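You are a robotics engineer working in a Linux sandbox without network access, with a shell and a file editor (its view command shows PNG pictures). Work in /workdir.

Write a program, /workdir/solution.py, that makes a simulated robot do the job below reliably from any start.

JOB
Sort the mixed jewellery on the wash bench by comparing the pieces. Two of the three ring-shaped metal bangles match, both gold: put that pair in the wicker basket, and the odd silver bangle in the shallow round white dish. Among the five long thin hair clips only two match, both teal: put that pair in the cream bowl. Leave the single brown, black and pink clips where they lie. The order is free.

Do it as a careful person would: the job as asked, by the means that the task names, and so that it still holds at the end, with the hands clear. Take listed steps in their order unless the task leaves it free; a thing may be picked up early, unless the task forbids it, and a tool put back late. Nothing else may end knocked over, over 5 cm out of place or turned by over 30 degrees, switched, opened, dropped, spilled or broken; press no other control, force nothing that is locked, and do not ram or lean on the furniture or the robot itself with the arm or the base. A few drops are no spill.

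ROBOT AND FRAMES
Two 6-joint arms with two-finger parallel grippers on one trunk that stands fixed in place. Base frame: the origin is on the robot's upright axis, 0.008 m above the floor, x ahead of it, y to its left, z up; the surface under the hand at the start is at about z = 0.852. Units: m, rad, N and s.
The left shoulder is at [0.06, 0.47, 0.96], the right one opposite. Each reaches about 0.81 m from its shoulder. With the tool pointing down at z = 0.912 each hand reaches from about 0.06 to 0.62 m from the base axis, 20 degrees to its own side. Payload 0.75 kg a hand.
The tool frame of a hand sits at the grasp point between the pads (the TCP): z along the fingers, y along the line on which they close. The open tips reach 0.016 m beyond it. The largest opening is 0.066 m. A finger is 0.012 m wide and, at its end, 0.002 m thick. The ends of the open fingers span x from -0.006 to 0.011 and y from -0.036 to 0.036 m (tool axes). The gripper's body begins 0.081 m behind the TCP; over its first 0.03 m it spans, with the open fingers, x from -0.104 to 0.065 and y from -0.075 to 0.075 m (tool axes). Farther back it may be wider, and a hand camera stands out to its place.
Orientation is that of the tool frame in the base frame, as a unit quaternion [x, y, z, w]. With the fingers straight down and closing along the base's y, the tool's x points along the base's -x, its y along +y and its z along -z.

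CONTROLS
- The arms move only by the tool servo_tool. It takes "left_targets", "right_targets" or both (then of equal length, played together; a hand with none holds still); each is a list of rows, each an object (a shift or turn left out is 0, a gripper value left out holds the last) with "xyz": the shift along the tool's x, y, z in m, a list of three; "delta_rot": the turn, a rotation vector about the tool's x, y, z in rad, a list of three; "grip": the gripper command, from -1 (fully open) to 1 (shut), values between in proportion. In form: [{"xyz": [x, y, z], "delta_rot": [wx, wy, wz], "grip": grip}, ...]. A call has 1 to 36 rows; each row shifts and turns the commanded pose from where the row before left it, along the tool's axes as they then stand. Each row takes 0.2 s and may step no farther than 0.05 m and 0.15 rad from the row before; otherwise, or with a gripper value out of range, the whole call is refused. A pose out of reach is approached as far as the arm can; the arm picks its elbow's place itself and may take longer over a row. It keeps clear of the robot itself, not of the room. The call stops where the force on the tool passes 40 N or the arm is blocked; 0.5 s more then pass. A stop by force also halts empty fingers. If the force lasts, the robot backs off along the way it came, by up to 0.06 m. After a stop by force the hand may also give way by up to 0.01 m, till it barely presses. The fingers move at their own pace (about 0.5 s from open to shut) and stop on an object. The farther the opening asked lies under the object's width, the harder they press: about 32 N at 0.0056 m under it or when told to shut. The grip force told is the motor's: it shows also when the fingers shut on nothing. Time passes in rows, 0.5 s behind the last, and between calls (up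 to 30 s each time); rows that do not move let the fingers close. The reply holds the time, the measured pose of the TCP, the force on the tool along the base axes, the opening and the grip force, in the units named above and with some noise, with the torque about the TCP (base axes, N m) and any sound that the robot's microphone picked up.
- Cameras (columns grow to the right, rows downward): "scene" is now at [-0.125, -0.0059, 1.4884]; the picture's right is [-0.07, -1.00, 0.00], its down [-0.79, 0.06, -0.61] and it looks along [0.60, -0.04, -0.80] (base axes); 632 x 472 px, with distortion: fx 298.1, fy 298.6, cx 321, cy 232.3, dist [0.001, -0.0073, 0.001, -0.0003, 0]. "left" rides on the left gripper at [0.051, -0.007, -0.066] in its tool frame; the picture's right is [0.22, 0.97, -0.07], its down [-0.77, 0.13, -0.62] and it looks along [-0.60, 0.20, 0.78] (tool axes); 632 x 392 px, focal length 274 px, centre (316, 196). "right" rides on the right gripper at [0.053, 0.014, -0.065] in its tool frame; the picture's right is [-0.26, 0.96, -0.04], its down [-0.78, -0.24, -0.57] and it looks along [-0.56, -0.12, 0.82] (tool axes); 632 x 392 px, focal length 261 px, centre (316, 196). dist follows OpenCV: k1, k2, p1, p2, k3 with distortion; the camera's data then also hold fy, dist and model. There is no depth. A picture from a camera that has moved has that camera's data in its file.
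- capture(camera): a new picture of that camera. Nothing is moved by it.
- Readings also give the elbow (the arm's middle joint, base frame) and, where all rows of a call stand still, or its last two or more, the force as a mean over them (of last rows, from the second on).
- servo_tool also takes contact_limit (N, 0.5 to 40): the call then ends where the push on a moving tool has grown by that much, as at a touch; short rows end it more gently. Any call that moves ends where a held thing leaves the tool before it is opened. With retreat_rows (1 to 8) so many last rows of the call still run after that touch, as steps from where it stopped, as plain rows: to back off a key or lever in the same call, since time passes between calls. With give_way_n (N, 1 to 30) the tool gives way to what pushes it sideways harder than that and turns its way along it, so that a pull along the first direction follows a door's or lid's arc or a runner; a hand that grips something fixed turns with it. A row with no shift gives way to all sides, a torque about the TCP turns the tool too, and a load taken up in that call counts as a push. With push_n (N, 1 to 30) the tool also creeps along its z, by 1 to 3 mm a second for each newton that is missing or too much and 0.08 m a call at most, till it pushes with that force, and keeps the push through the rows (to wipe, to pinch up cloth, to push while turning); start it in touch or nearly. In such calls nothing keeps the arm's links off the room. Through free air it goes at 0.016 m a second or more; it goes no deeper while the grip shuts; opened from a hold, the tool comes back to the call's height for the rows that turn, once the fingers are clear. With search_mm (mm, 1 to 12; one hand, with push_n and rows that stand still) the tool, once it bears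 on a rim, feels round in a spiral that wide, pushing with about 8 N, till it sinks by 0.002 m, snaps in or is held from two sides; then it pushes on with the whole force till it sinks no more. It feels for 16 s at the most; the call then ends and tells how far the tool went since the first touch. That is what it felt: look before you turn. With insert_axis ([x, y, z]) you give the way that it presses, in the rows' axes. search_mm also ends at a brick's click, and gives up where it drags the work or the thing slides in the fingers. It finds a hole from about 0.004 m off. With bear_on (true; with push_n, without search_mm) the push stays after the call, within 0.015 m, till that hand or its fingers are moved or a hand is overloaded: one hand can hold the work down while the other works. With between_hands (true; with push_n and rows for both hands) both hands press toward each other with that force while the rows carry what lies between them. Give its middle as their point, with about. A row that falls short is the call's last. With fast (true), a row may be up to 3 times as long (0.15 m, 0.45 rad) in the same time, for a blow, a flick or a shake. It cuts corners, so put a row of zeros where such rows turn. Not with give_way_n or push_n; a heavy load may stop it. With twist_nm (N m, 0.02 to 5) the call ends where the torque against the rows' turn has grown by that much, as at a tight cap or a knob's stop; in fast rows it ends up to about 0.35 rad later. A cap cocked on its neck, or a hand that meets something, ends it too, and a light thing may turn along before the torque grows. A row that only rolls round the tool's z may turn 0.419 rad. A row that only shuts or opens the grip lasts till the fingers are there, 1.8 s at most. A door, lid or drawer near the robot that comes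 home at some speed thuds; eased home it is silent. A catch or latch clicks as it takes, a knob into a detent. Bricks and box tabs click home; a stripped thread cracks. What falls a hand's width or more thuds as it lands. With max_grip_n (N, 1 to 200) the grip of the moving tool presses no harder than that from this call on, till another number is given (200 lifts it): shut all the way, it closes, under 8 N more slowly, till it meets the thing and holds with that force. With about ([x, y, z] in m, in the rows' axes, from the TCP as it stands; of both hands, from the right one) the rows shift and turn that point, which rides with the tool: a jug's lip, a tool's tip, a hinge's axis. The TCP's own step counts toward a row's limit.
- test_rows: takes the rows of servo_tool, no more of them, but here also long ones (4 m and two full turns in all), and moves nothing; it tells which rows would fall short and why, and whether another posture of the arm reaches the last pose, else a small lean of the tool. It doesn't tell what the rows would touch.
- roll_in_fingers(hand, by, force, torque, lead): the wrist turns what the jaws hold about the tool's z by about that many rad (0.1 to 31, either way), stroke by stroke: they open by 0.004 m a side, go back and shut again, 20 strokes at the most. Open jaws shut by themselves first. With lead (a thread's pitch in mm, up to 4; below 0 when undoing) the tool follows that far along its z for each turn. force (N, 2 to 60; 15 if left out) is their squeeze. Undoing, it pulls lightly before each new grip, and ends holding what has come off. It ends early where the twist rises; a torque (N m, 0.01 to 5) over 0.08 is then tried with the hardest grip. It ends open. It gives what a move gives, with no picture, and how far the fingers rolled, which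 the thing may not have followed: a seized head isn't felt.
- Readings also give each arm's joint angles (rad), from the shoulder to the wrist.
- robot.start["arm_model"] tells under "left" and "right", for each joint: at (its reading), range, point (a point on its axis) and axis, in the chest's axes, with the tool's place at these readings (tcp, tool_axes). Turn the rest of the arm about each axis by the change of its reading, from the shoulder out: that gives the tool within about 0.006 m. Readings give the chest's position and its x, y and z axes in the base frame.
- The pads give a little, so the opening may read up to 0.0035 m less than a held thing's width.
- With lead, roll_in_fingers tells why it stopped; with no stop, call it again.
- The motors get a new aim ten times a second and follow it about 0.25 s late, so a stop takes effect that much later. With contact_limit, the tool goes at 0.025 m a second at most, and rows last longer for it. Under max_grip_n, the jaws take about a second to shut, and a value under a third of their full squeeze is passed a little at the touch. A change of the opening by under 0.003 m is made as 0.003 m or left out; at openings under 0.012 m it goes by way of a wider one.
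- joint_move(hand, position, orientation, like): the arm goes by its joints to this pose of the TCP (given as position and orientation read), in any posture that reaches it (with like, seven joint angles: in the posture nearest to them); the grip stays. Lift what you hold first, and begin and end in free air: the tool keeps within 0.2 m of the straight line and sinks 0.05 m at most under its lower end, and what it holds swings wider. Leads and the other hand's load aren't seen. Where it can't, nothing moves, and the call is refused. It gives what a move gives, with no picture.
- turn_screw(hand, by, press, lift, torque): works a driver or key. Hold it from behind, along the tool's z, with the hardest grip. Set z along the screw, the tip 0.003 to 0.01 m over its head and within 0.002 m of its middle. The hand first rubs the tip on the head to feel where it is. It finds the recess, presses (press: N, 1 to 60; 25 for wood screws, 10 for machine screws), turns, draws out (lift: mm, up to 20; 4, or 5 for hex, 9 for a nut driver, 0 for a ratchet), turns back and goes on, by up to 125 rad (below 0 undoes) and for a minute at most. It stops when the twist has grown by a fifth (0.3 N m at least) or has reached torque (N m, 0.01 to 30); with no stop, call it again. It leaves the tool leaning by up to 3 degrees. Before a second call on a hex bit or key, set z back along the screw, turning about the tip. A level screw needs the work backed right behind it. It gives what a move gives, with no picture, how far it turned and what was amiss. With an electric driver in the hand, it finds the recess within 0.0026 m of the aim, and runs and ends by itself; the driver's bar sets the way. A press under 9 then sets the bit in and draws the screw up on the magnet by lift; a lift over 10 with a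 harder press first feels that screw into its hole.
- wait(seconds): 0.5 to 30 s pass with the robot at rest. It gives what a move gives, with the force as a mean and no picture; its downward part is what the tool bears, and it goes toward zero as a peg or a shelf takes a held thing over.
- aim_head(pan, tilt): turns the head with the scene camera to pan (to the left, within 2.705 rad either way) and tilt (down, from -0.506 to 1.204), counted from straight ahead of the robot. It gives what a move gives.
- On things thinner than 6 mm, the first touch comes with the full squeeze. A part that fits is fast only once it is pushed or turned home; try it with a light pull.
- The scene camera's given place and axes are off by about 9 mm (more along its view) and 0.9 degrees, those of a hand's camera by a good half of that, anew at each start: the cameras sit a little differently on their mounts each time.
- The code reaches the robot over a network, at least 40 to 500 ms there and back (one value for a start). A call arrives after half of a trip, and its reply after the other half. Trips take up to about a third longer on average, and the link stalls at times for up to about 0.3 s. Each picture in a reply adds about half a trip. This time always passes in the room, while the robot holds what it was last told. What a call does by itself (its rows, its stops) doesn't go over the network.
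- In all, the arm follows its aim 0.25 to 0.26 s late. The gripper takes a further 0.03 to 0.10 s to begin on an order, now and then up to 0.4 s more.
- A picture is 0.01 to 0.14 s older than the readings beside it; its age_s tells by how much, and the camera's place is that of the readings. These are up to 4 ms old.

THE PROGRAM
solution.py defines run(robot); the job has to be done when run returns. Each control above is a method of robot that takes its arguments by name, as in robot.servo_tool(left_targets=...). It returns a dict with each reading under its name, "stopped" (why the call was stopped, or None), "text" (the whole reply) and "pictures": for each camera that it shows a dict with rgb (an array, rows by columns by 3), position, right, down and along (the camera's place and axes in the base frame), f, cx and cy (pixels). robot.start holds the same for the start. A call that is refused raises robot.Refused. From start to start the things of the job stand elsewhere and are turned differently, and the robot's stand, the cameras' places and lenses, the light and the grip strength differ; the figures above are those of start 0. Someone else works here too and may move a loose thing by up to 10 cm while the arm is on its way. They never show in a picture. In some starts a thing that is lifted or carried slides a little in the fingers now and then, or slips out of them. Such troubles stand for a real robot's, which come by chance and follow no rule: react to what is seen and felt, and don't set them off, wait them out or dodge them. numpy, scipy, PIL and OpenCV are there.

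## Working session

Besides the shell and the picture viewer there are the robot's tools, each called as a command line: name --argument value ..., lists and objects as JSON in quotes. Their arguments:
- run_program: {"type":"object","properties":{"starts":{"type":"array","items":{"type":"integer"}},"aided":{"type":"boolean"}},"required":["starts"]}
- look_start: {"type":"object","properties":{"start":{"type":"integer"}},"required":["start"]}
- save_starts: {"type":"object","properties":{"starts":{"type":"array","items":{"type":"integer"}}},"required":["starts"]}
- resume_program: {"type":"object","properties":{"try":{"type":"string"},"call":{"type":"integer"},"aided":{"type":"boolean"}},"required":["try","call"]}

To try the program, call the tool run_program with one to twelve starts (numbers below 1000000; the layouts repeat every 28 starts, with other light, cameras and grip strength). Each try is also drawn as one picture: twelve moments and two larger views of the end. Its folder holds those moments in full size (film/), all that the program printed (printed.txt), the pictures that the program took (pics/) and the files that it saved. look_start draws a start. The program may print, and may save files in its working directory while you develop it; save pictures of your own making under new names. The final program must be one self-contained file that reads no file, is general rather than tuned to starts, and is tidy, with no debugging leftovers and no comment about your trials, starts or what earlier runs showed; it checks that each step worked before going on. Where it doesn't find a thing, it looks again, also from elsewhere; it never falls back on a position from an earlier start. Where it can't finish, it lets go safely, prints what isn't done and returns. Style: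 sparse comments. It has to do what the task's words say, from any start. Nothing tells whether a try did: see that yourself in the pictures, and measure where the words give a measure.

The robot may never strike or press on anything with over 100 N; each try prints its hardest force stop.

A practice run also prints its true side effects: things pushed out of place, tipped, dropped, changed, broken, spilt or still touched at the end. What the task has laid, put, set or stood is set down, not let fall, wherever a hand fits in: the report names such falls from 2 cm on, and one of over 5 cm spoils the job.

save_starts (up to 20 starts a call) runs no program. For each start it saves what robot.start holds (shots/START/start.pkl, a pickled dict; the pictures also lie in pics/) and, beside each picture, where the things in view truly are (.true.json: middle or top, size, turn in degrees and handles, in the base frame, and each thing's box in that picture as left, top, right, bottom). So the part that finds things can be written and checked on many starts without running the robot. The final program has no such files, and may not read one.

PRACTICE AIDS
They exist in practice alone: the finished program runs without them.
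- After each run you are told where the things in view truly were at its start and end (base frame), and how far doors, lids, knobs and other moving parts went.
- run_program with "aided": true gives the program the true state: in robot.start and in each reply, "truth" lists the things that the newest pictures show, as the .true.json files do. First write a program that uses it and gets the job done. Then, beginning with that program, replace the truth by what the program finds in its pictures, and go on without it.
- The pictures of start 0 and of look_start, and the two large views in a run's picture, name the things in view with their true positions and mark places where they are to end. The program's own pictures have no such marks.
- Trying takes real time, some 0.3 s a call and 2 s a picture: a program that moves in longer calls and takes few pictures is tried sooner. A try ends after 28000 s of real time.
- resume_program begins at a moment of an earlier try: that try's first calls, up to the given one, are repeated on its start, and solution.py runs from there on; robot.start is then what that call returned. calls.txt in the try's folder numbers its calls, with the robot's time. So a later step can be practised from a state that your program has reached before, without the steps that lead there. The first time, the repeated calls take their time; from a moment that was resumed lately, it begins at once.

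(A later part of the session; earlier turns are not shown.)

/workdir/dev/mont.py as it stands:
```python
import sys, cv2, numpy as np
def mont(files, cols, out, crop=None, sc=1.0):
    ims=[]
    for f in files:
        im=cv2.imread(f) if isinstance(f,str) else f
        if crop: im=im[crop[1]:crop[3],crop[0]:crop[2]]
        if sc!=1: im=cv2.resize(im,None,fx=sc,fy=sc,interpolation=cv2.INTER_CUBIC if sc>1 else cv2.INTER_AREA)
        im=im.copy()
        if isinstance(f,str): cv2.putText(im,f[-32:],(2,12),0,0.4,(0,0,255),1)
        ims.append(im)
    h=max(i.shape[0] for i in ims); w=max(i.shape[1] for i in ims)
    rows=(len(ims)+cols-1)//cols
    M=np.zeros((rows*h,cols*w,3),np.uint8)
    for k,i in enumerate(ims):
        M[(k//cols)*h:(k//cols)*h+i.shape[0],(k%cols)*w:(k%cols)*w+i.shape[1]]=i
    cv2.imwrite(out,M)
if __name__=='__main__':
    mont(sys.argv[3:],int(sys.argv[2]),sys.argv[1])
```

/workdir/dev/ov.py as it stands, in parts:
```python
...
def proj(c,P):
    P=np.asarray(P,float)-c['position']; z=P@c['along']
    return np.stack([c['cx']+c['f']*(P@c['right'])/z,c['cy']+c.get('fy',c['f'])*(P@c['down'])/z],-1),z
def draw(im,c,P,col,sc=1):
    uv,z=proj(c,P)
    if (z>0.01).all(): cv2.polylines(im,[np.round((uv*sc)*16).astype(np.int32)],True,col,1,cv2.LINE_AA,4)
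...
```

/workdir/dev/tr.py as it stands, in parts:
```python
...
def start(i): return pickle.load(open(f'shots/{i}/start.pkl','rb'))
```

```bash
cd /workdir; cat > dev/grip_view.py <<'E'
import sys,glob; sys.path.insert(0,'dev')
from ov import *
from scipy.spatial.transform import Rotation as Ro
log=pickle.load(open(glob.glob('runs/005*/log.pkl')[0],'rb'))
L=[x for x in log if x[0]=='left']
ims=[]
for k,ax in ((0,0),(2,1),(3,1),(6,1)):
    c,r,s=L[k]; c=r['pictures'][c]
    R=Ro.from_quat(s['right_orientation']).as_matrix(); p=np.array(s['right_position'])
    a,z=np.meshgrid(np.arange(-120,120,1/3)/1000,np.arange(-200,40,1/3)/1000)
    P=p+a[...,None]*R[:,ax]+z[...,None]*R[:,2]
    uv,_=proj(c,P); im=cv2.remap(c['rgb'][...,::-1],uv[...,0].astype('f4'),uv[...,1].astype('f4'),cv2.INTER_CUBIC)
    im=(255*(im/255.)**.55).astype('u1')
    for g in range(0,240,20):
        cv2.line(im,(g*3,0),(g*3,719),(0,255,255) if g==120 else (0,120,0),1); cv2.line(im,(0,g*3),(719,g*3),(0,255,255) if g==200 else (0,120,0),1)
    print(R.T@(c['position']-p))
    ims.append(im)
mont(ims,2,'dev/m0.png')
E
python3 dev/grip_view.py
```

```text
[ 0.01301195  0.28191887 -0.05434465]
[-0.27946353  0.01404221 -0.05342089]
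[-0.2791383   0.01411575 -0.05310448]
[ 0.27886426 -0.01120606 -0.05313492]
```

View /workdir/dev/m0.png

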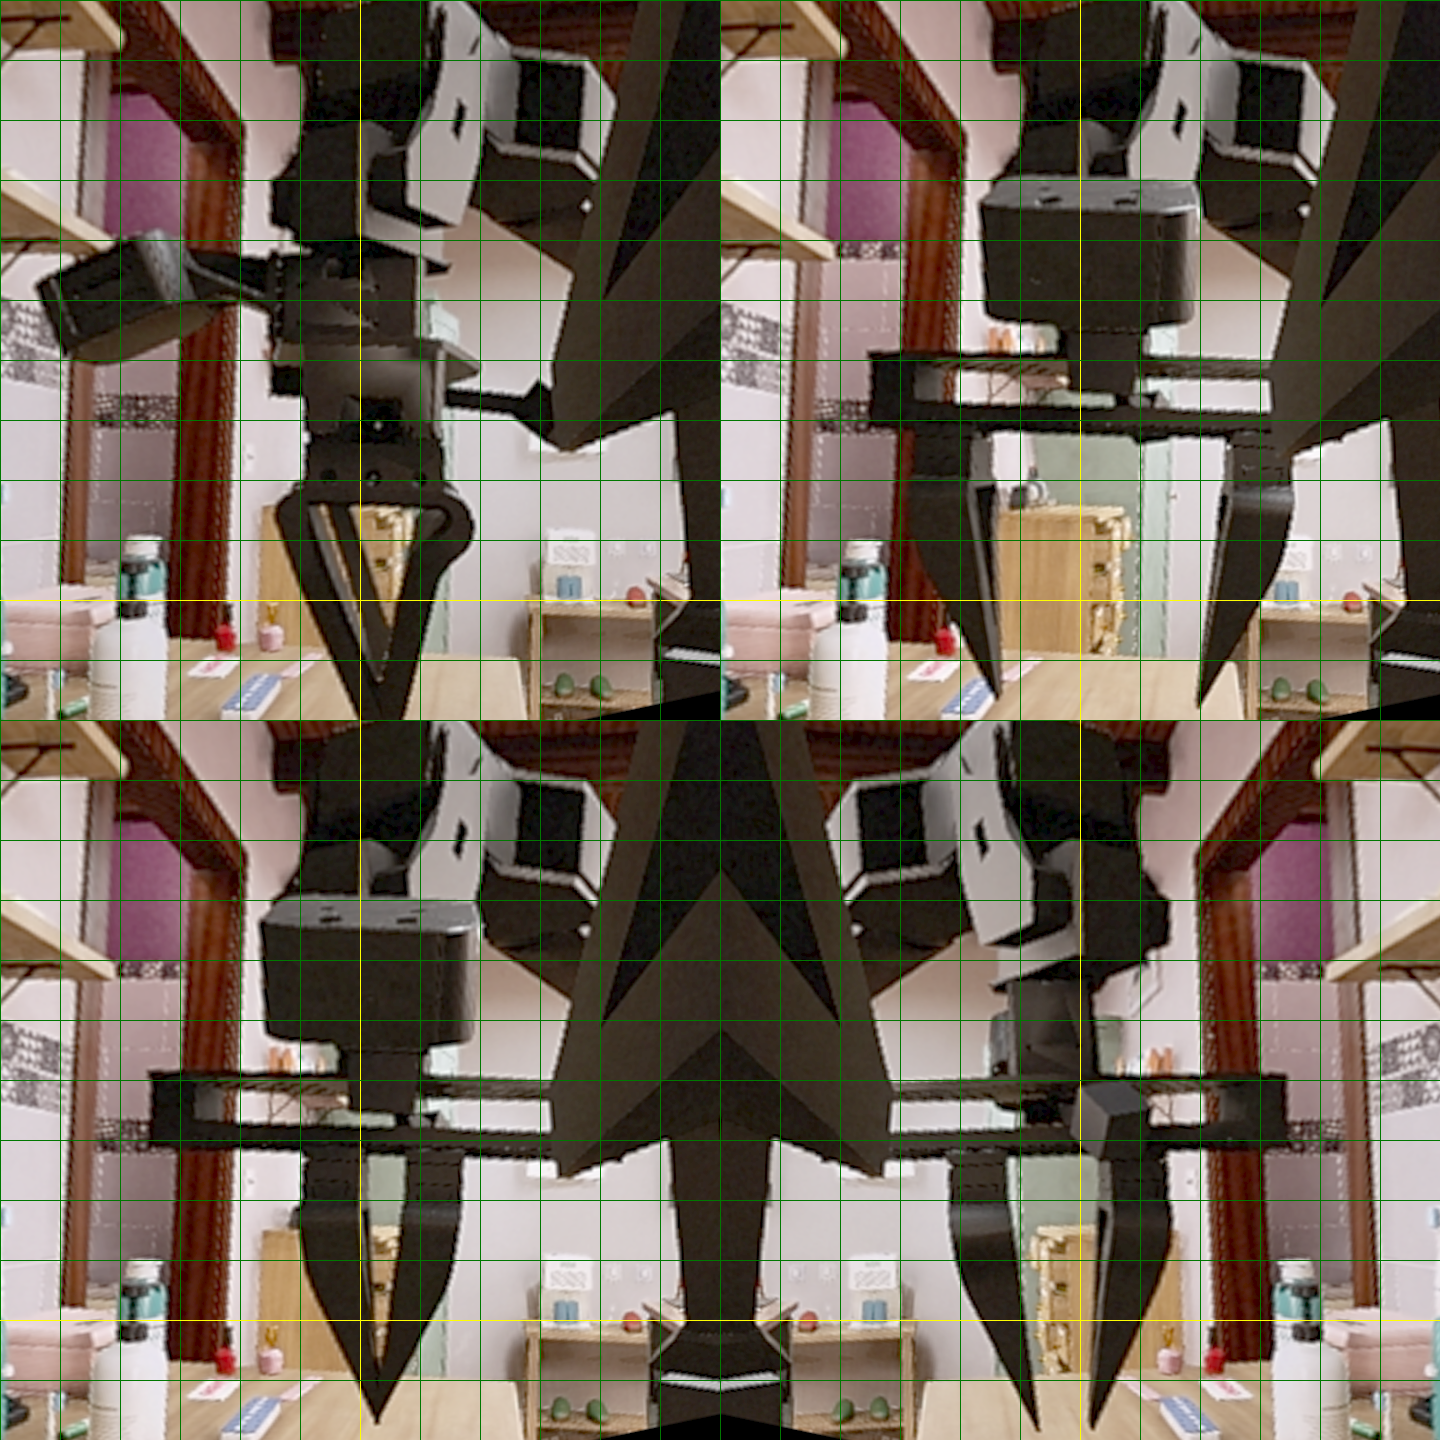

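```bash
cd /workdir; cat > solution.py <<'E'
import numpy as np, pickle
from scipy.spatial.transform import Rotation as Ro
np.set_printoptions(precision=4,suppress=True,linewidth=200)
DOWN=np.diag([-1.,1,-1]); TIP=np.array([.0025,0,.016]); UP=np.array([0,0,1.])
def ori(yaw,a=0,b=0): return Ro.from_euler('z',yaw,degrees=True).as_matrix()@DOWN@Ro.from_euler('XY',[b,-a],degrees=True).as_matrix()
def run(robot):
    s=robot.start
    cmd={h:[np.array(s[h+'_position']),Ro.from_quat(s[h+'_orientation']).as_matrix()] for h in ('left','right')}
    log=[]; last=[s]
    def meas(h):
        r=last[0]; R=Ro.from_quat(r[h+'_orientation']).as_matrix(); return np.array(r[h+'_position'])+R@TIP,R
    def go(h,p,R,w=None,step=.03,tag='',**kw):
        p0,R0=cmd[h]; t0=p0+R0@TIP; p=np.array(p,float); rv=Ro.from_matrix(R0.T@R).as_rotvec()
        n=int(max(1,np.ceil(np.linalg.norm(p-t0)/step),np.ceil(np.linalg.norm(rv)/.14)))
        out=[]; pk,Rk=p0,R0
        for k in range(1,n+1):
            Rn=R0@Ro.from_rotvec(rv*k/n).as_matrix(); pn=t0+(p-t0)*k/n-Rn@TIP
            r={'xyz':(Rk.T@(pn-pk)).tolist(),'delta_rot':(rv/n).tolist()}
            if w is not None: r['grip']=1-w/.033
            out.append(r); pk,Rk=pn,Rn
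        cmd[h]=[pk,Rk]
        r=last[0]=robot.servo_tool(**{h+'_targets':out},**kw)
        if r['stopped']: cmd[h][0][2]=r[h+'_position'][2]
        if tag or r['stopped']: print(tag,r['t'],meas(h)[0],'err',meas(h)[0]-p,'F',r[h+'_wrist_force'],r[h+'_opening'],r[h+'_grasp_force'],(r['stopped'] or '')[:80])
        return r
    def aim(h): return cmd[h][0]+cmd[h][1]@TIP
    def exact(h,p,R,w=None):
        go(h,p,R,w)
        for k in range(3):
            e=p-meas(h)[0]
            if np.linalg.norm(e)<.0015: break
            go(h,aim(h)+e,R)
    def cap(c,name=None):
        r=robot.capture(camera=c); log.append((c,dict(r),dict(last[0])))
        if name:
            t=min([t for t in r['truth'] if t['name']==name and 'centre' in t],key=lambda t:np.linalg.norm(t['centre']-meas(c)[0]),default=None)
            if t: print('   true',t['centre'],t['yaw'],t['tilt'],t['foot_top_z'])
    T=s['truth']; B=[t for t in T if t['name']=='bangle']; C=[t for t in T if t['name']=='hair clip']; z0=B[0]['foot_top_z'][0]
    top={t['name']:np.array(t['top']) for t in T if 'top' in t}
    def job(h,name,g,R,d,R2,w,touch):
        g=np.array([g[0],g[1],z0])
        go(h,g-R[:,2]*.1+UP*.03,R,w); cap(h)
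        exact(h,g+UP*.03,R); cap(h)
        go(h,aim(h)-UP*.012,R,tag='pre')
        go(h,aim(h)-UP*.034,R,step=.001,contact_limit=6,tag='touch'); cap(h,name)
        go(h,aim(h),R,0,tag='shut'); cap(h,name)
        go(h,aim(h)+UP*.03,R)
        go(h,g-R[:,2]*.06+UP*.06,R,tag='lift'); cap(h,name)
        go(h,d-R2[:,2]*.06+UP*.06,R2); cap(h,name); cap('scene')
        exact(h,d+UP*.025,R2); cap(h,name)
        go(h,aim(h)-UP*.01,R2,tag='pre')
        go(h,aim(h)-UP*(.03 if touch else .015),R2,step=.001,contact_limit=6,tag='set'); cap(h,name)
        go(h,aim(h),R2,.014 if name=='bangle' else .022,tag='open'); cap(h,name)
        go(h,aim(h)+UP*.03,R2)
        go(h,d-R2[:,2]*.08+UP*.06,R2); cap(h,name)
    go('right',[.28,-.4,1.05],DOWN)
    R=ori(0); job('left','bangle',B[1]['centre']-R[:,1]*.033,R,top['guest basket']+[-.045,0,0]-R[:,1]*.033,R,.026,True)
    go('left',[.28,.45,1.05],DOWN)
    R=ori(20,35); R2=ori(50,35); job('right','bangle',B[2]['centre']-R[:,1]*.033,R,top['spare soap dish']-R2[:,1]*.033,R2,.026,True)
    for k in (0,1):
        c=C[k]; R=ori(c['yaw']+180)
        go('right',np.array(c['centre'])+UP*.07,R); cap('right')
        c=min([t for t in log[-1][1]['truth'] if t['name']=='hair clip'],key=lambda t:abs(t['yaw']-c['yaw']))
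        job('right','hair clip',c['centre'],R,top['salts bowl']+UP*.025+R[:,1]*(.012-.024*k),R,.03,False)
    go('right',[.28,-.45,1.05],DOWN); cap('scene')
    pickle.dump(log,open('log.pkl','wb'))
E
cp solution.py dev/exp2.py
```

```text
(no output)
```

run_program --starts '[56]' --aided true

```text
start 56: the program ran to its end; ended at 147 s after 122 calls; force stops 0; side effects: none; picture: runs/006_start56/film.png
truly, at the start (base frame, m): bangle middle [0.42, 0.227, 0.858], turned -9.0 degrees; guest basket top [0.344, 0.047, 0.858], turned -176.0 degrees; bangle middle [0.292, 0.182, 0.858], turned -50.0 degrees; hair clip middle [0.316, -0.321, 0.854], turned -97.0 degrees; salts bowl top [0.332, -0.147, 0.857], turned 28.0 degrees; hair clip middle [0.388, -0.324, 0.854], turned -82.0 degrees; bangle middle [0.479, -0.177, 0.858], turned 92.0 degrees; spare soap dish top [0.528, -0.011, 0.857], turned -82.0 degrees; hair clip middle [0.241, -0.313, 0.854], turned 177.0 degrees; hair clip middle [0.483, 0.365, 0.854], turned -79.0 degrees; hair clip middle [0.247, -0.218, 0.854], turned 112.0 degrees; guest basket middle [0.344, 0.047, 0.877], turned -176.0 degrees; salts bowl middle [0.332, -0.147, 0.879], turned 28.0 degrees; hair clip jaw middle [0.248, -0.221, 0.861], turned to -0.0 degrees (shut 0.0, open 19.0); hair clip jaw middle [0.244, -0.313, 0.861], turned to -0.0 degrees (shut 0.0, open 19.0); hair clip jaw middle [0.317, -0.318, 0.861], turned to -0.0 degrees (shut 0.0, open 19.0)
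truly, at the end (base frame, m): bangle middle [0.42, 0.227, 0.858], turned -9.0 degrees; guest basket top [0.346, 0.038, 0.858], turned -175.0 degrees; bangle middle [0.297, 0.046, 0.864], turned -49.0 degrees; hair clip middle [0.324, -0.149, 0.879], turned -97.0 degrees; salts bowl top [0.331, -0.148, 0.857], turned 28.0 degrees; hair clip middle [0.341, -0.144, 0.88], turned -99.0 degrees; bangle middle [0.527, -0.017, 0.863], turned 119.0 degrees; spare soap dish top [0.529, -0.013, 0.857], turned -80.0 degrees; hair clip middle [0.241, -0.313, 0.854], turned 177.0 degrees; hair clip middle [0.483, 0.365, 0.854], turned -79.0 degrees; hair clip middle [0.247, -0.218, 0.854], turned 112.0 degrees; hair clip jaw middle [0.244, -0.313, 0.861], turned to -0.0 degrees (shut 0.0, open 19.0); hand lotion pump middle [0.545, -0.53, 1.019], slid to -0.0 (shut 0.0, open 0.013); pot lid middle [0.499, -0.369, 0.896], turned -93.0 degrees; hand balm pot middle [0.499, -0.369, 0.875], turned -93.0 degrees; hair clip jaw middle [0.483, 0.368, 0.861], turned to -0.0 degrees (shut 0.0, open 19.0)
truly, parts that move: hair clip jaw turns from 0 (shut) to 19 (open) degrees: -0 at the start, -0 to -0 on the way, -0 at the end; hair clip jaw turns from 0 (shut) to 19 (open) degrees: -0 at the start, -0 to -0 on the way, -0 at the end; hair clip jaw turns from 0 (shut) to 19 (open) degrees: -0 at the start, -0 to -0 on the way, -0 at the end; hair clip jaw turns from 0 (shut) to 19 (open) degrees: -0 at the start, -0 to -0 on the way, -0 at the end; soap blanks drawer slides from 0 (shut) to 328 (open) mm: 0 at the start, 0 to 0 on the way, 0 at the end; hair clip jaw turns from 0 (shut) to 19 (open) degrees: -0 at the start, -0 to -0 on the way, -0 at the end; ultrasonic cleaner button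 slides from 0 (shut) to 3 (open) mm: -0 at the start, -0 to -0 on the way, -0 at the end; hair clip jaw turns from 0 (shut) to 19 (open) degrees: -0 at the start, -0 to -0 on the way, -0 at the end
  0.0015] F [-16.6, -14.5, -2.3] 0.0136 0.0 
   true [0.527, -0.017, 0.863] 119.0 0 [0.857, 0.869]
   true [0.527, -0.017, 0.863] 119.0 0 [0.857, 0.869]
pre 79.9 [ 0.3156 -0.3212  0.8691] err [0.0008 0.0003 0.0195] F [1.9, 0.6, 7.6] 0.0296 0.0 
touch 84.2 [ 0.3154 -0.3204  0.8533] err [0.0006 0.0011 0.0377] F [-2.9, -2.2, 3.0] 0.0294 0.1 stopped in row 17 (right hand): the force on the tool changed by as much as was 
   true [0.316, -0.321, 0.854] -97.0 0 [0.852, 0.855]
shut 85.8 [ 0.3156 -0.3202  0.8534] err [0.0008 0.0013 0.0001] F [-2.6, -1.6, 0.3] 0.0115 32.7 
   true [0.316, -0.321, 0.854] -97.0 0 [0.852, 0.856]
lift 89.0 [ 0.3141 -0.3229  0.9615] err [-0.0019 -0.0019 -0.0105] F [1.5, 0.6, -8.5] 0.0115 33.5 
   true [0.314, -0.323, 0.962] -96.0 2 [0.96, 0.965]
   true [0.324, -0.149, 1.003] -96.0 0 [1.001, 1.005]
   true [0.324, -0.147, 0.905] -96.0 0 [0.903, 0.907]
pre 96.1 [ 0.3202 -0.1447  0.8962] err [0.0029 0.002  0.0062] F [2.4, 1.7, 6.8] 0.0115 33.0 
set 100.0 [ 0.3204 -0.1442  0.8836] err [0.0031 0.0025 0.0086] F [3.0, 2.3, 9.4] 0.0115 33.3 
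   true [0.323, -0.147, 0.883] -96.0 0 [0.881, 0.884]
open 102.5 [ 0.3205 -0.1442  0.8836] err [0.0032 0.0025 0.0086] F [-2.9, -2.1, -1.7] 0.0216 0.0 
   true [0.324, -0.147, 0.88] -95.0 19 [0.876, 0.884]
   true [0.324, -0.149, 0.879] -97.0 28 [0.87, 0.887]
pre 114.3 [ 0.3882 -0.3244  0.8694] err [0.0042 0.0004 0.0057] F [3.1, 0.3, 7.8] 0.0294 0.0 
touch 118.9 [ 0.3881 -0.3237  0.8531] err [0.0041 0.0011 0.0234] F [0.5, 0.4, 3.8] 0.029 0.0 stopped in row 19 (right hand): the force on the tool changed by as much as was 
   true [0.388, -0.324, 0.854] -82.0 0 [0.852, 0.855]
shut 120.5 [ 0.3883 -0.3237  0.8532] err [0.0043 0.0011 0.0001] F [0.1, 0.6, -0.4] 0.0115 33.1 
   true [0.387, -0.324, 0.854] -82.0 0 [0.852, 0.856]
lift 123.5 [ 0.3887 -0.3247  0.9606] err [ 0.0007 -0.0007 -0.0114] F [-0.1, 1.8, -8.8] 0.0115 32.7 
   true [0.388, -0.324, 0.962] -82.0 2 [0.96, 0.964]
   true [0.349, -0.148, 1.005] -81.0 1 [1.003, 1.007]
   true [0.343, -0.15, 0.902] -81.0 1 [0.9, 0.905]
pre 132.9 [ 0.3437 -0.1448  0.9027] err [0.0063 0.0019 0.0064] F [1.4, 0.6, 5.0] 0.0115 33.6 
set 136.8 [ 0.3436 -0.1442  0.8905] err [0.0062 0.0025 0.0092] F [1.7, 2.7, 7.6] 0.0115 33.2 
   true [0.345, -0.147, 0.89] -81.0 1 [0.888, 0.892]
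open 139.1 [ 0.3438 -0.1444  0.8905] err [0.0064 0.0023 0.0092] F [2.8, 2.7, 1.4] 0.0214 0.1 
   true [0.341, -0.144, 0.88] -99.0 38 [0.86, 0.899]
   true [0.341, -0.144, 0.88] -99.0 38 [0.86, 0.899]
```

```bash
cd /workdir; head -32 runs/006*/printed.txt; python3 - <<'E'
import sys,glob; sys.path.insert(0,'dev')
from mont import *
f=sorted(glob.glob('runs/006*/pics/*.png'))[3:]
print(len(f))
mont([f[i] for i in (2,4,5,10,12,15,16,21,26,38,43,44)],3,'dev/m0.png',sc=.9)
E
```

```text
pre 8.7 [0.2919 0.1498 0.8697] err [ 0.0019 -0.0006  0.0067] F [1.7, -2.1, 6.6] 0.0259 0.0 
touch 13.6 [0.2928 0.1487 0.8531] err [ 0.0028 -0.0017  0.0241] F [-2.0, 4.3, -0.7] 0.0258 0.0 stopped in row 21 (left hand): the force on the tool changed by as much as was a
   true [0.292, 0.182, 0.858] -50.0 0 [0.852, 0.864]
shut 15.2 [0.2926 0.1491 0.8531] err [ 0.0026 -0.0013 -0.    ] F [2.5, -2.4, 0.0] 0.0064 33.2 
   true [0.29, 0.18, 0.858] -47.0 0 [0.852, 0.865]
lift 18.3 [0.2909 0.1513 0.9598] err [-0.0011  0.0023 -0.0122] F [-1.4, 1.0, -9.2] 0.0062 32.6 
   true [0.287, 0.181, 0.967] -48.0 2 [0.96, 0.974]
   true [0.296, 0.046, 0.984] -49.0 1 [0.977, 0.99]
   true [0.295, 0.048, 0.883] -49.0 1 [0.877, 0.89]
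pre 27.2 [0.2987 0.0144 0.8766] err [ 0.0005 -0.0014  0.0049] F [-0.8, 2.8, 3.5] 0.0062 32.8 
set 28.5 [0.2989 0.0141 0.8761] err [ 0.0007 -0.0017  0.0344] F [-2.6, 4.8, -1.8] 0.0062 33.3 stopped in row 3 (left hand): the force on the tool changed by as much as was as
   true [0.297, 0.045, 0.881] -49.0 1 [0.874, 0.888]
open 30.1 [0.298  0.0168 0.8768] err [-0.0002  0.001   0.0007] F [-7.2, 14.5, -3.1] 0.0142 0.1 
   true [0.297, 0.046, 0.864] -49.0 0 [0.858, 0.87]
   true [0.297, 0.046, 0.864] -49.0 0 [0.858, 0.87]
pre 44.5 [ 0.4939 -0.2061  0.8743] err [-0.0017  0.0005 -0.0022] F [1.4, 0.3, 6.0] 0.0259 0.2 
touch 49.7 [ 0.4945 -0.2065  0.86  ] err [-0.0012  0.0002  0.0175] F [-1.7, -3.2, -2.2] 0.0259 0.0 stopped in row 22 (right hand): the force on the tool changed by as much as was 
   true [0.479, -0.177, 0.858] 92.0 0 [0.852, 0.864]
shut 51.3 [ 0.4926 -0.206   0.8595] err [-0.0031  0.0006 -0.0006] F [-1.9, -1.4, -0.5] 0.0037 33.2 
   true [0.48, -0.184, 0.859] 89.0 0 [0.852, 0.865]
lift 54.3 [ 0.461  -0.2195  0.9524] err [ 0.003   0.0003 -0.0087] F [12.7, 9.0, -2.6] 0.0035 32.6 
   true [0.448, -0.197, 0.951] 89.0 1 [0.944, 0.957]
   true [0.506, -0.049, 0.963] 120.0 1 [0.957, 0.97]
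   true [0.529, -0.019, 0.878] 120.0 1 [0.872, 0.885]
pre 63.7 [ 0.5532 -0.0318  0.8744] err [-0.0011 -0.0016  0.0015] F [5.7, 4.2, 5.4] 0.0035 33.2 
set 65.5 [ 0.5519 -0.0321  0.8734] err [-0.0024 -0.0018  0.0305] F [-13.7, -11.7, -2.9] 0.0035 32.8 stopped in row 5 (right hand): the force on the tool changed by as much as was a
   true [0.527, -0.019, 0.872] 120.0 1 [0.865, 0.878]
open 67.0 [ 0.5508 -0.0318  0.8751] err [-0.0035 -0.0016  0.0015] F [-16.6, -14.5, -2.3] 0.0136 0.0 
   true [0.527, -0.017, 0.863] 119.0 0 [0.857, 0.869]
   true [0.527, -0.017, 0.863] 119.0 0 [0.857, 0.869]
pre 79.9 [ 0.3156 -0.3212  0.8691] err [0.0008 0.0003 0.0195] F [1.9, 0.6, 7.6] 0.0296 0.0 
touch 84.2 [ 0.3154 -0.3204  0.8533] err [0.0006 0.0011 0.0377] F [-2.9, -2.2, 3.0] 0.0294 0.1 stopped in row 17 (right hand): the force on the tool changed by as much as was 
47
```

View /workdir/dev/m0.png

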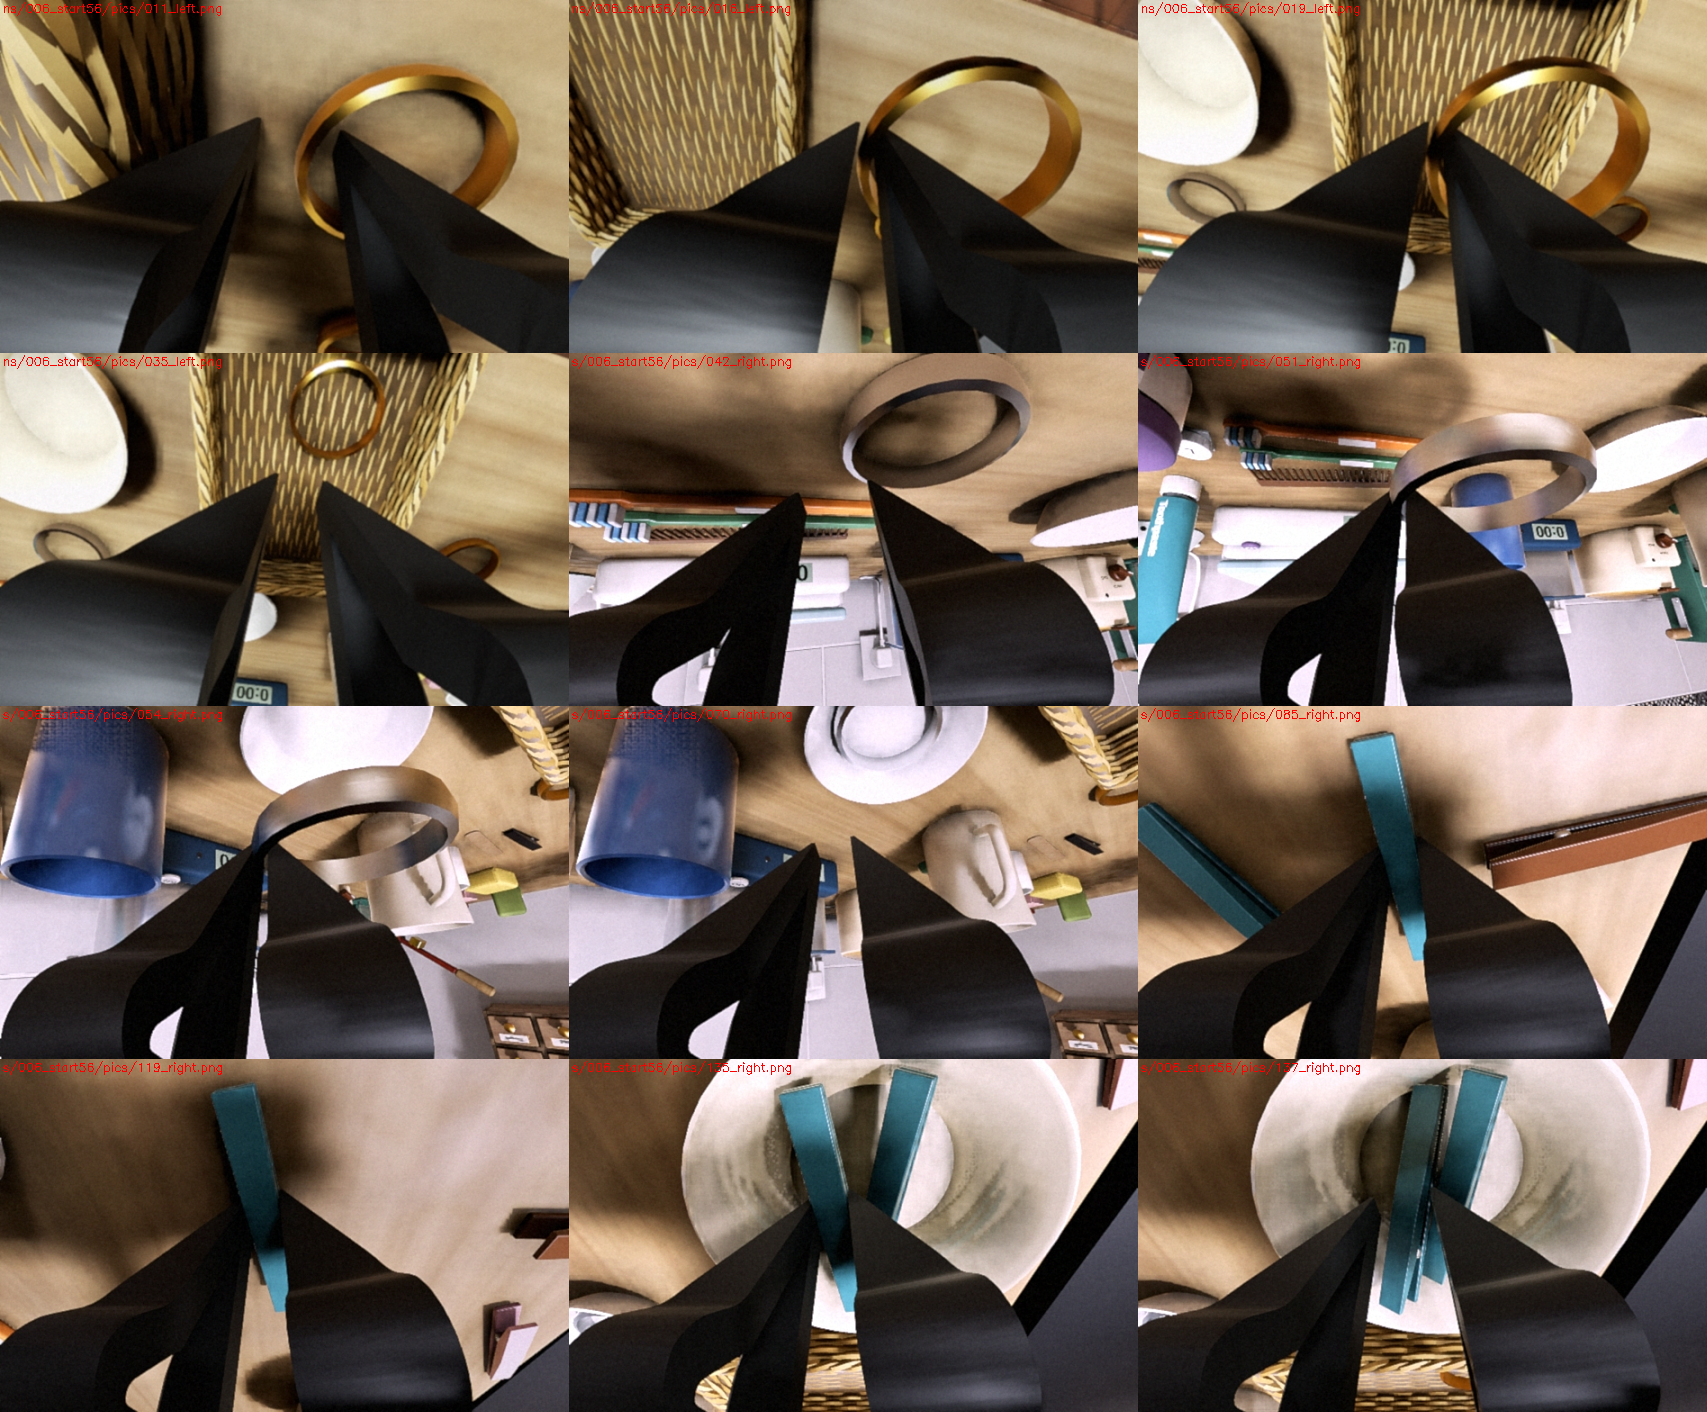

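```bash
cd /workdir; cat > dev/feat.py <<'E'
import sys,glob; sys.path.insert(0,'dev')
from ov import *; from tr import *
log=pickle.load(open(glob.glob('runs/006*/log.pkl')[0],'rb'))
seen={}
for c,r,s in log:
    for t in r['truth']:
        if 'foot_top_z' in t: seen.setdefault(t['name'],(t['centre'],t['size']))
print(seen)
print([[t['top'] for t in r['truth'] if t['name']=='guest basket' and 'top' in t] for c,r,s in log[:6]])
def ortho(c,z,x0,x1,y0,y1,res):
    X,Y=np.meshgrid(np.arange(x1,x0,-res),np.arange(y1,y0,-res),indexing='ij')
    uv,d=proj(c,np.stack([X,Y,np.full_like(X,z)],-1))
    return cv2.remap(c['rgb'],uv[...,0].astype('f4'),uv[...,1].astype('f4'),cv2.INTER_LINEAR)
ims=[]
for i,cam in ((4,'scene'),(6,'scene'),(8,'scene'),(11,'scene'),(15,'scene'),(19,'scene'),(1,'left'),(3,'left'),(15,'right')):
    c=start(i)['pictures'][cam]
    o=ortho(c,.86,.15,.75,-.55,.5,.003)
    L=np.log(o.astype('f4')+8); w=np.median(L[60:160].reshape(-1,3)[o[60:160].reshape(-1,3).max(1)>50],0); D=L-w
    yel=2*D[...,1]-1.3*D[...,0]-.7*D[...,2]
    g=D.mean(2); tex=cv2.GaussianBlur(np.abs(g-cv2.GaussianBlur(g,(0,0),1.5)),(0,0),1.5)
    v=lambda a,lo,hi: cv2.cvtColor(np.clip((a-lo)/(hi-lo)*255,0,255).astype('u1'),cv2.COLOR_GRAY2BGR)
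    ims+=[o[...,::-1],v(yel,-.5,.5),v(D[...,2]-D[...,0],-1,1),v(D[...,2],-1,1),v(tex,0,.2)]
mont(ims,5,'dev/m0.png')
E
python3 dev/feat.py
```

```text
{'bangle': ([0.42, 0.227, 0.858], [0.07, 0.07, 0.012]), 'hair clip': ([0.316, -0.321, 0.854], [0.091, 0.012, 0.003]), 'guest basket': ([0.344, 0.047, 0.877], [0.217, 0.158, 0.049]), 'pot lid': ([0.499, -0.369, 0.896], [0.067, 0.067, 0.014]), 'salts bowl': ([0.332, -0.147, 0.879], [0.124, 0.121, 0.053]), 'spare soap dish': ([0.528, -0.011, 0.866], [0.11, 0.107, 0.027]), 'toothbrush': ([0.55, -0.252, 0.861], [0.172, 0.012, 0.018]), 'comb': ([0.62, -0.265, 0.854], [0.165, 0.034, 0.004]), 'hand balm pot': ([0.499, -0.369, 0.875], [0.065, 0.065, 0.045]), 'toothbrush beaker': ([0.629, -0.111, 0.901], [0.069, 0.069, 0.097]), 'water jug': ([0.561, 0.154, 0.915], [0.134, 0.094, 0.125])}
[[[0.344, 0.047, 0.858]], [[0.344, 0.047, 0.858]], [[0.346, 0.038, 0.858]], [[0.346, 0.038, 0.858]], [[0.346, 0.038, 0.858]], [[0.346, 0.038, 0.858]]]
```

View /workdir/dev/m0.png

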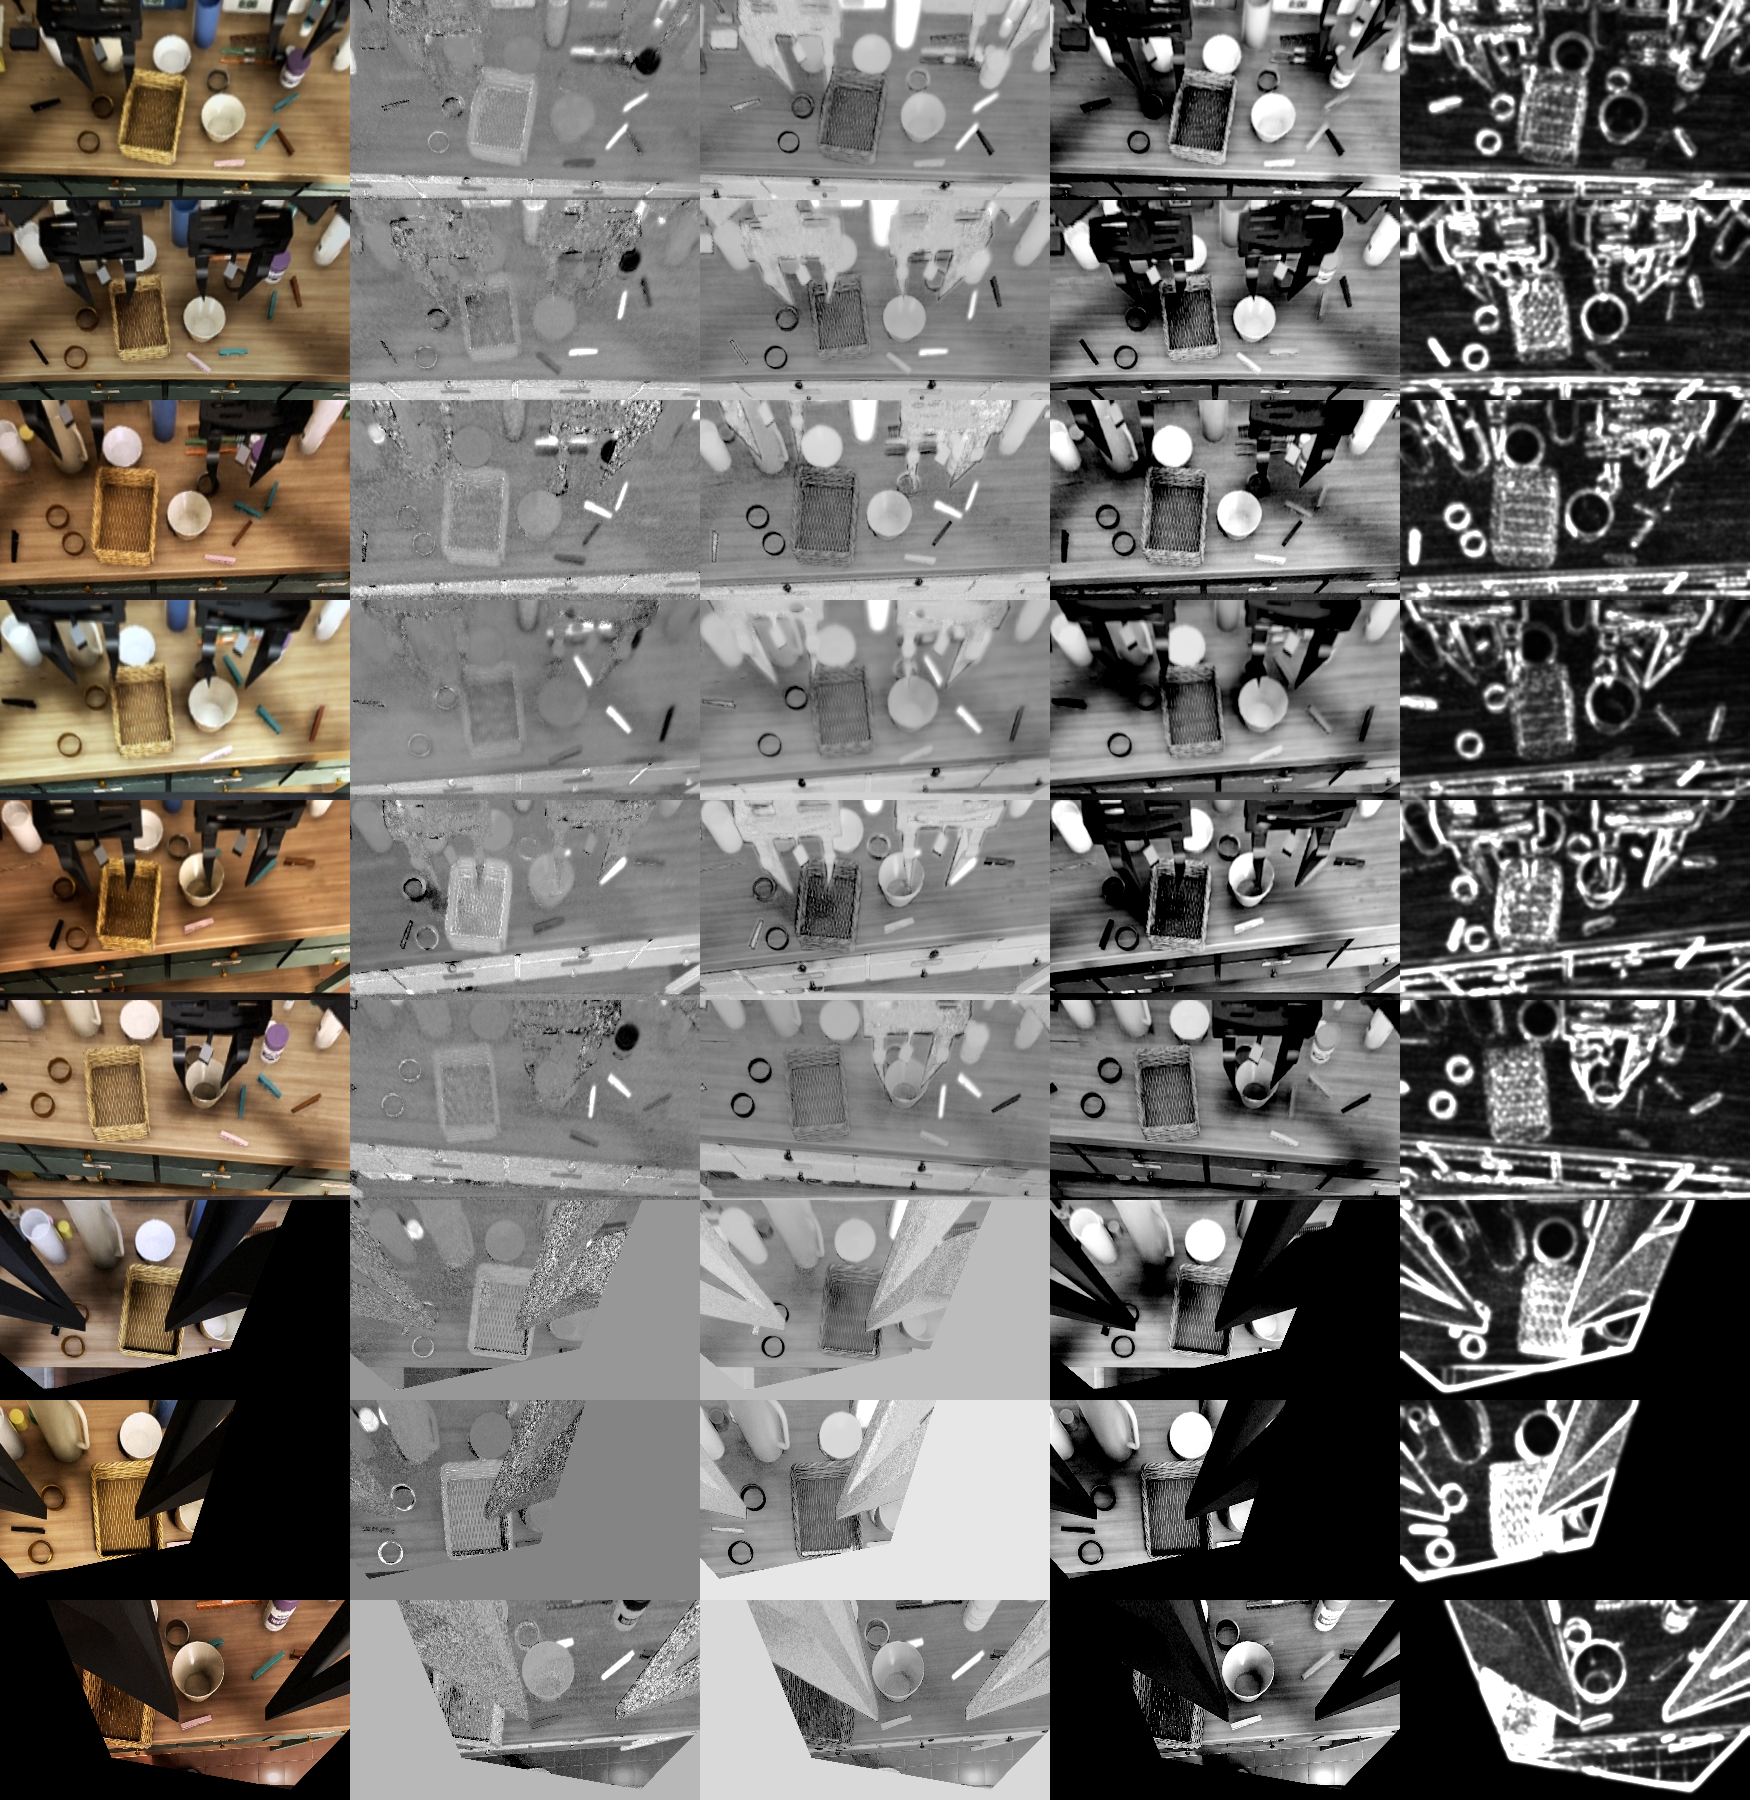

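```bash
cd /workdir; cat > dev/fing.py <<'E'
import sys,glob; sys.path.insert(0,'dev')
from ov import *; from tr import *
from scipy.spatial.transform import Rotation as Ro
from scipy.optimize import least_squares
np.set_printoptions(precision=4,suppress=True,linewidth=200)
log=pickle.load(open('runs/004_start0/log.pkl','rb'))
for c,r,s in log[1:19:4]:
    R=Ro.from_quat(s[c+'_orientation']).as_matrix(); print(R.T@(r['pictures'][c]['position']-s[c+'_position']),R.T@r['pictures'][c]['along'])
D=[]
for i in range(28):
    s=start(i)
    for h in ('left','right'):
        c=s['pictures'][h]; R=Ro.from_quat(s[h+'_orientation']).as_matrix()
        cam=dict(c,position=R.T@(c['position']-s[h+'_position']),right=R.T@c['right'],down=R.T@c['down'],along=R.T@c['along'])
        g=np.log(c['rgb'][...,0].astype('f4')+8)
        D.append((cam,cv2.GaussianBlur(g,(0,0),1.)))
# edges: outer +x edge A0->A1, tip edge B0->C0, pad -x edge C0->C1
V=np.array([[.0085,.002,.016],[.021,.018,-.018],[.0085,0,.016],[-.0035,0,.016],[-.016,.002,-.018]])
t=np.linspace(.03,1,16)[:,None]
def score(cam,g,V,off,d):
    cam=dict(cam,position=cam['position']+off); tot=[]
    for sg in (1,-1):
        uv,_=proj(cam,(V+[0,.033,0])*[1,sg,1]); mid=uv[[0,1,3,4]].mean(0)
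        for a,b,k in ((0,1,1),(2,3,3),(3,4,1)):
            p=(uv[a]+(uv[b]-uv[a])*t)[k//2::k]; n=(uv[b]-uv[a])[::-1]*[1,-1]; n/=np.linalg.norm(n); n*=np.sign(n@(uv[a]-mid))
            q=np.stack([p+n*d,p-n*d]).astype('f4'); v=cv2.remap(g,q[...,0],q[...,1],cv2.INTER_LINEAR,borderMode=cv2.BORDER_REPLICATE)
            tot.append(np.tanh(v[0]-v[1]))
    return np.concatenate(tot).mean()
import itertools
def climb(f,x,step,dirs):
    best=f(x)
    for it in range(30):
        c=[(f(x+d*step),k) for k,d in enumerate(dirs)]; v,k=max(c)
        if v<=best+1e-5: break
        best,x=v,x+dirs[k]*step
    return x,best
dirs=np.array([d for d in itertools.product((-1,0,1),repeat=3) if any(d)],float)
O=np.zeros((56,3)); S=np.zeros(56)
for rep in range(4):
    for k,(cam,g) in enumerate(D):
        for step,d in ((.003,16),(.0015,8),(.0007,3),(.0003,1.5))[2*(rep>1):]:
            O[k],S[k]=climb(lambda o:score(cam,g,V,o,d),O[k],step,dirs)
    m=np.median(O,0)*[1,0,1]; O-=m; V-=m
    for step,d in ((.001,4),(.0003,1.5)):
        x,b=climb(lambda v:np.mean([score(c,g,v.reshape(5,3),o,d) for (c,g),o in zip(D[::3],O[::3])]),V.ravel(),step,np.r_[np.eye(15),-np.eye(15)][[i for i in range(30) if i%3!=2 and i%15 not in (7,10)]]); V=x.reshape(5,3)
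    print(rep,b,m,O.mean(0),O.std(0),np.sort(S)[:5])
print(V); print(np.abs(O).max(0),O[::2].mean(0),O[1::2].mean(0))
E
time python3 dev/fing.py
```

```text
[ 0.0491 -0.0068 -0.0653] [-0.595   0.1958  0.7795]
[ 0.0491 -0.0064 -0.065 ] [-0.5959  0.1944  0.7792]
[ 0.0493 -0.0065 -0.065 ] [-0.5964  0.1943  0.7788]
[ 0.0492 -0.0062 -0.0651] [-0.5964  0.1938  0.779 ]
[ 0.0491 -0.0065 -0.0653] [-0.5966  0.1945  0.7787]
0 0.46099332 [ 0.0006 -0.      0.0111] [-0.0001 -0.0005 -0.0002] [0.0045 0.0036 0.0062] [0.2283 0.2347 0.2437 0.2564 0.2576]
1 0.5312096 [-0.0005 -0.      0.0037] [ 0.0002 -0.0005 -0.0016] [0.0046 0.0036 0.0063] [0.3626 0.3636 0.3791 0.381  0.3844]
2 0.6541571 [-0.     -0.     -0.0006] [ 0.0001 -0.0005 -0.0017] [0.0045 0.0036 0.0062] [0.3904 0.4343 0.4812 0.4906 0.5034]
3 0.65458536 [ 0.     -0.     -0.0005] [ 0.0002 -0.0005 -0.0013] [0.0046 0.0036 0.0062] [0.3951 0.4476 0.4885 0.491  0.5064]
[[ 0.0112  0.0028  0.0023]
 [ 0.019   0.0147 -0.0317]
 [-0.0051  0.      0.0023]
 [-0.005   0.      0.0023]
 [-0.0147  0.002  -0.0317]]
[0.0102 0.0101 0.0182] [ 0.001   0.0015 -0.0018] [-0.0007 -0.0025 -0.0008]/workdir/dev/fing.py:25: RuntimeWarning: invalid value encountered in divide
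  p=(uv[a]+(uv[b]-uv[a])*t)[k//2::k]; n=(uv[b]-uv[a])[::-1]*[1,-1]; n/=np.linalg.norm(n); n*=np.sign(n@(uv[a]-mid))

real	0m10.178s
user	0m10.044s
sys	0m0.220s
```

```bash
cd /workdir; cat >> dev/fing.py <<'E'
V0=np.array([[.0085,.002,.016],[.021,.018,-.018],[.0085,0,.016],[-.0035,0,.016],[-.016,.002,-.018]])
ims=[]
for k in (0,1,2,3,6,7,14,15):
    cam,g=D[k]; im=(255*(cam['rgb'][...,::-1]/255.)**.6).astype('u1').copy()
    for sg in (1,-1):
        draw(im,cam,((V0+[0,.033,0])*[1,sg,1])[[1,0,2,3,4]],(0,0,255))
        draw(im,dict(cam,position=cam['position']+O[k]),((V+[0,.033,0])*[1,sg,1])[[1,0,2,3,4]],(0,255,0))
    ims.append(im[60:300,60:580]); print(k,O[k])
mont(ims,2,'dev/m0.png',sc=1.3)
E
python3 dev/fing.py 2>&1 | tail -8
```

```text
0 [-0.0001 -0.0007  0.0059]
1 [-0.0035 -0.001   0.0007]
2 [-0.0006  0.0012 -0.0031]
3 [ 0.0005 -0.0059  0.0007]
6 [-0.0044 -0.0026  0.0022]
7 [-0.0005 -0.0035  0.0041]
14 [0.001  0.0059 0.0054]
15 [ 0.0102 -0.0026 -0.006 ]
```

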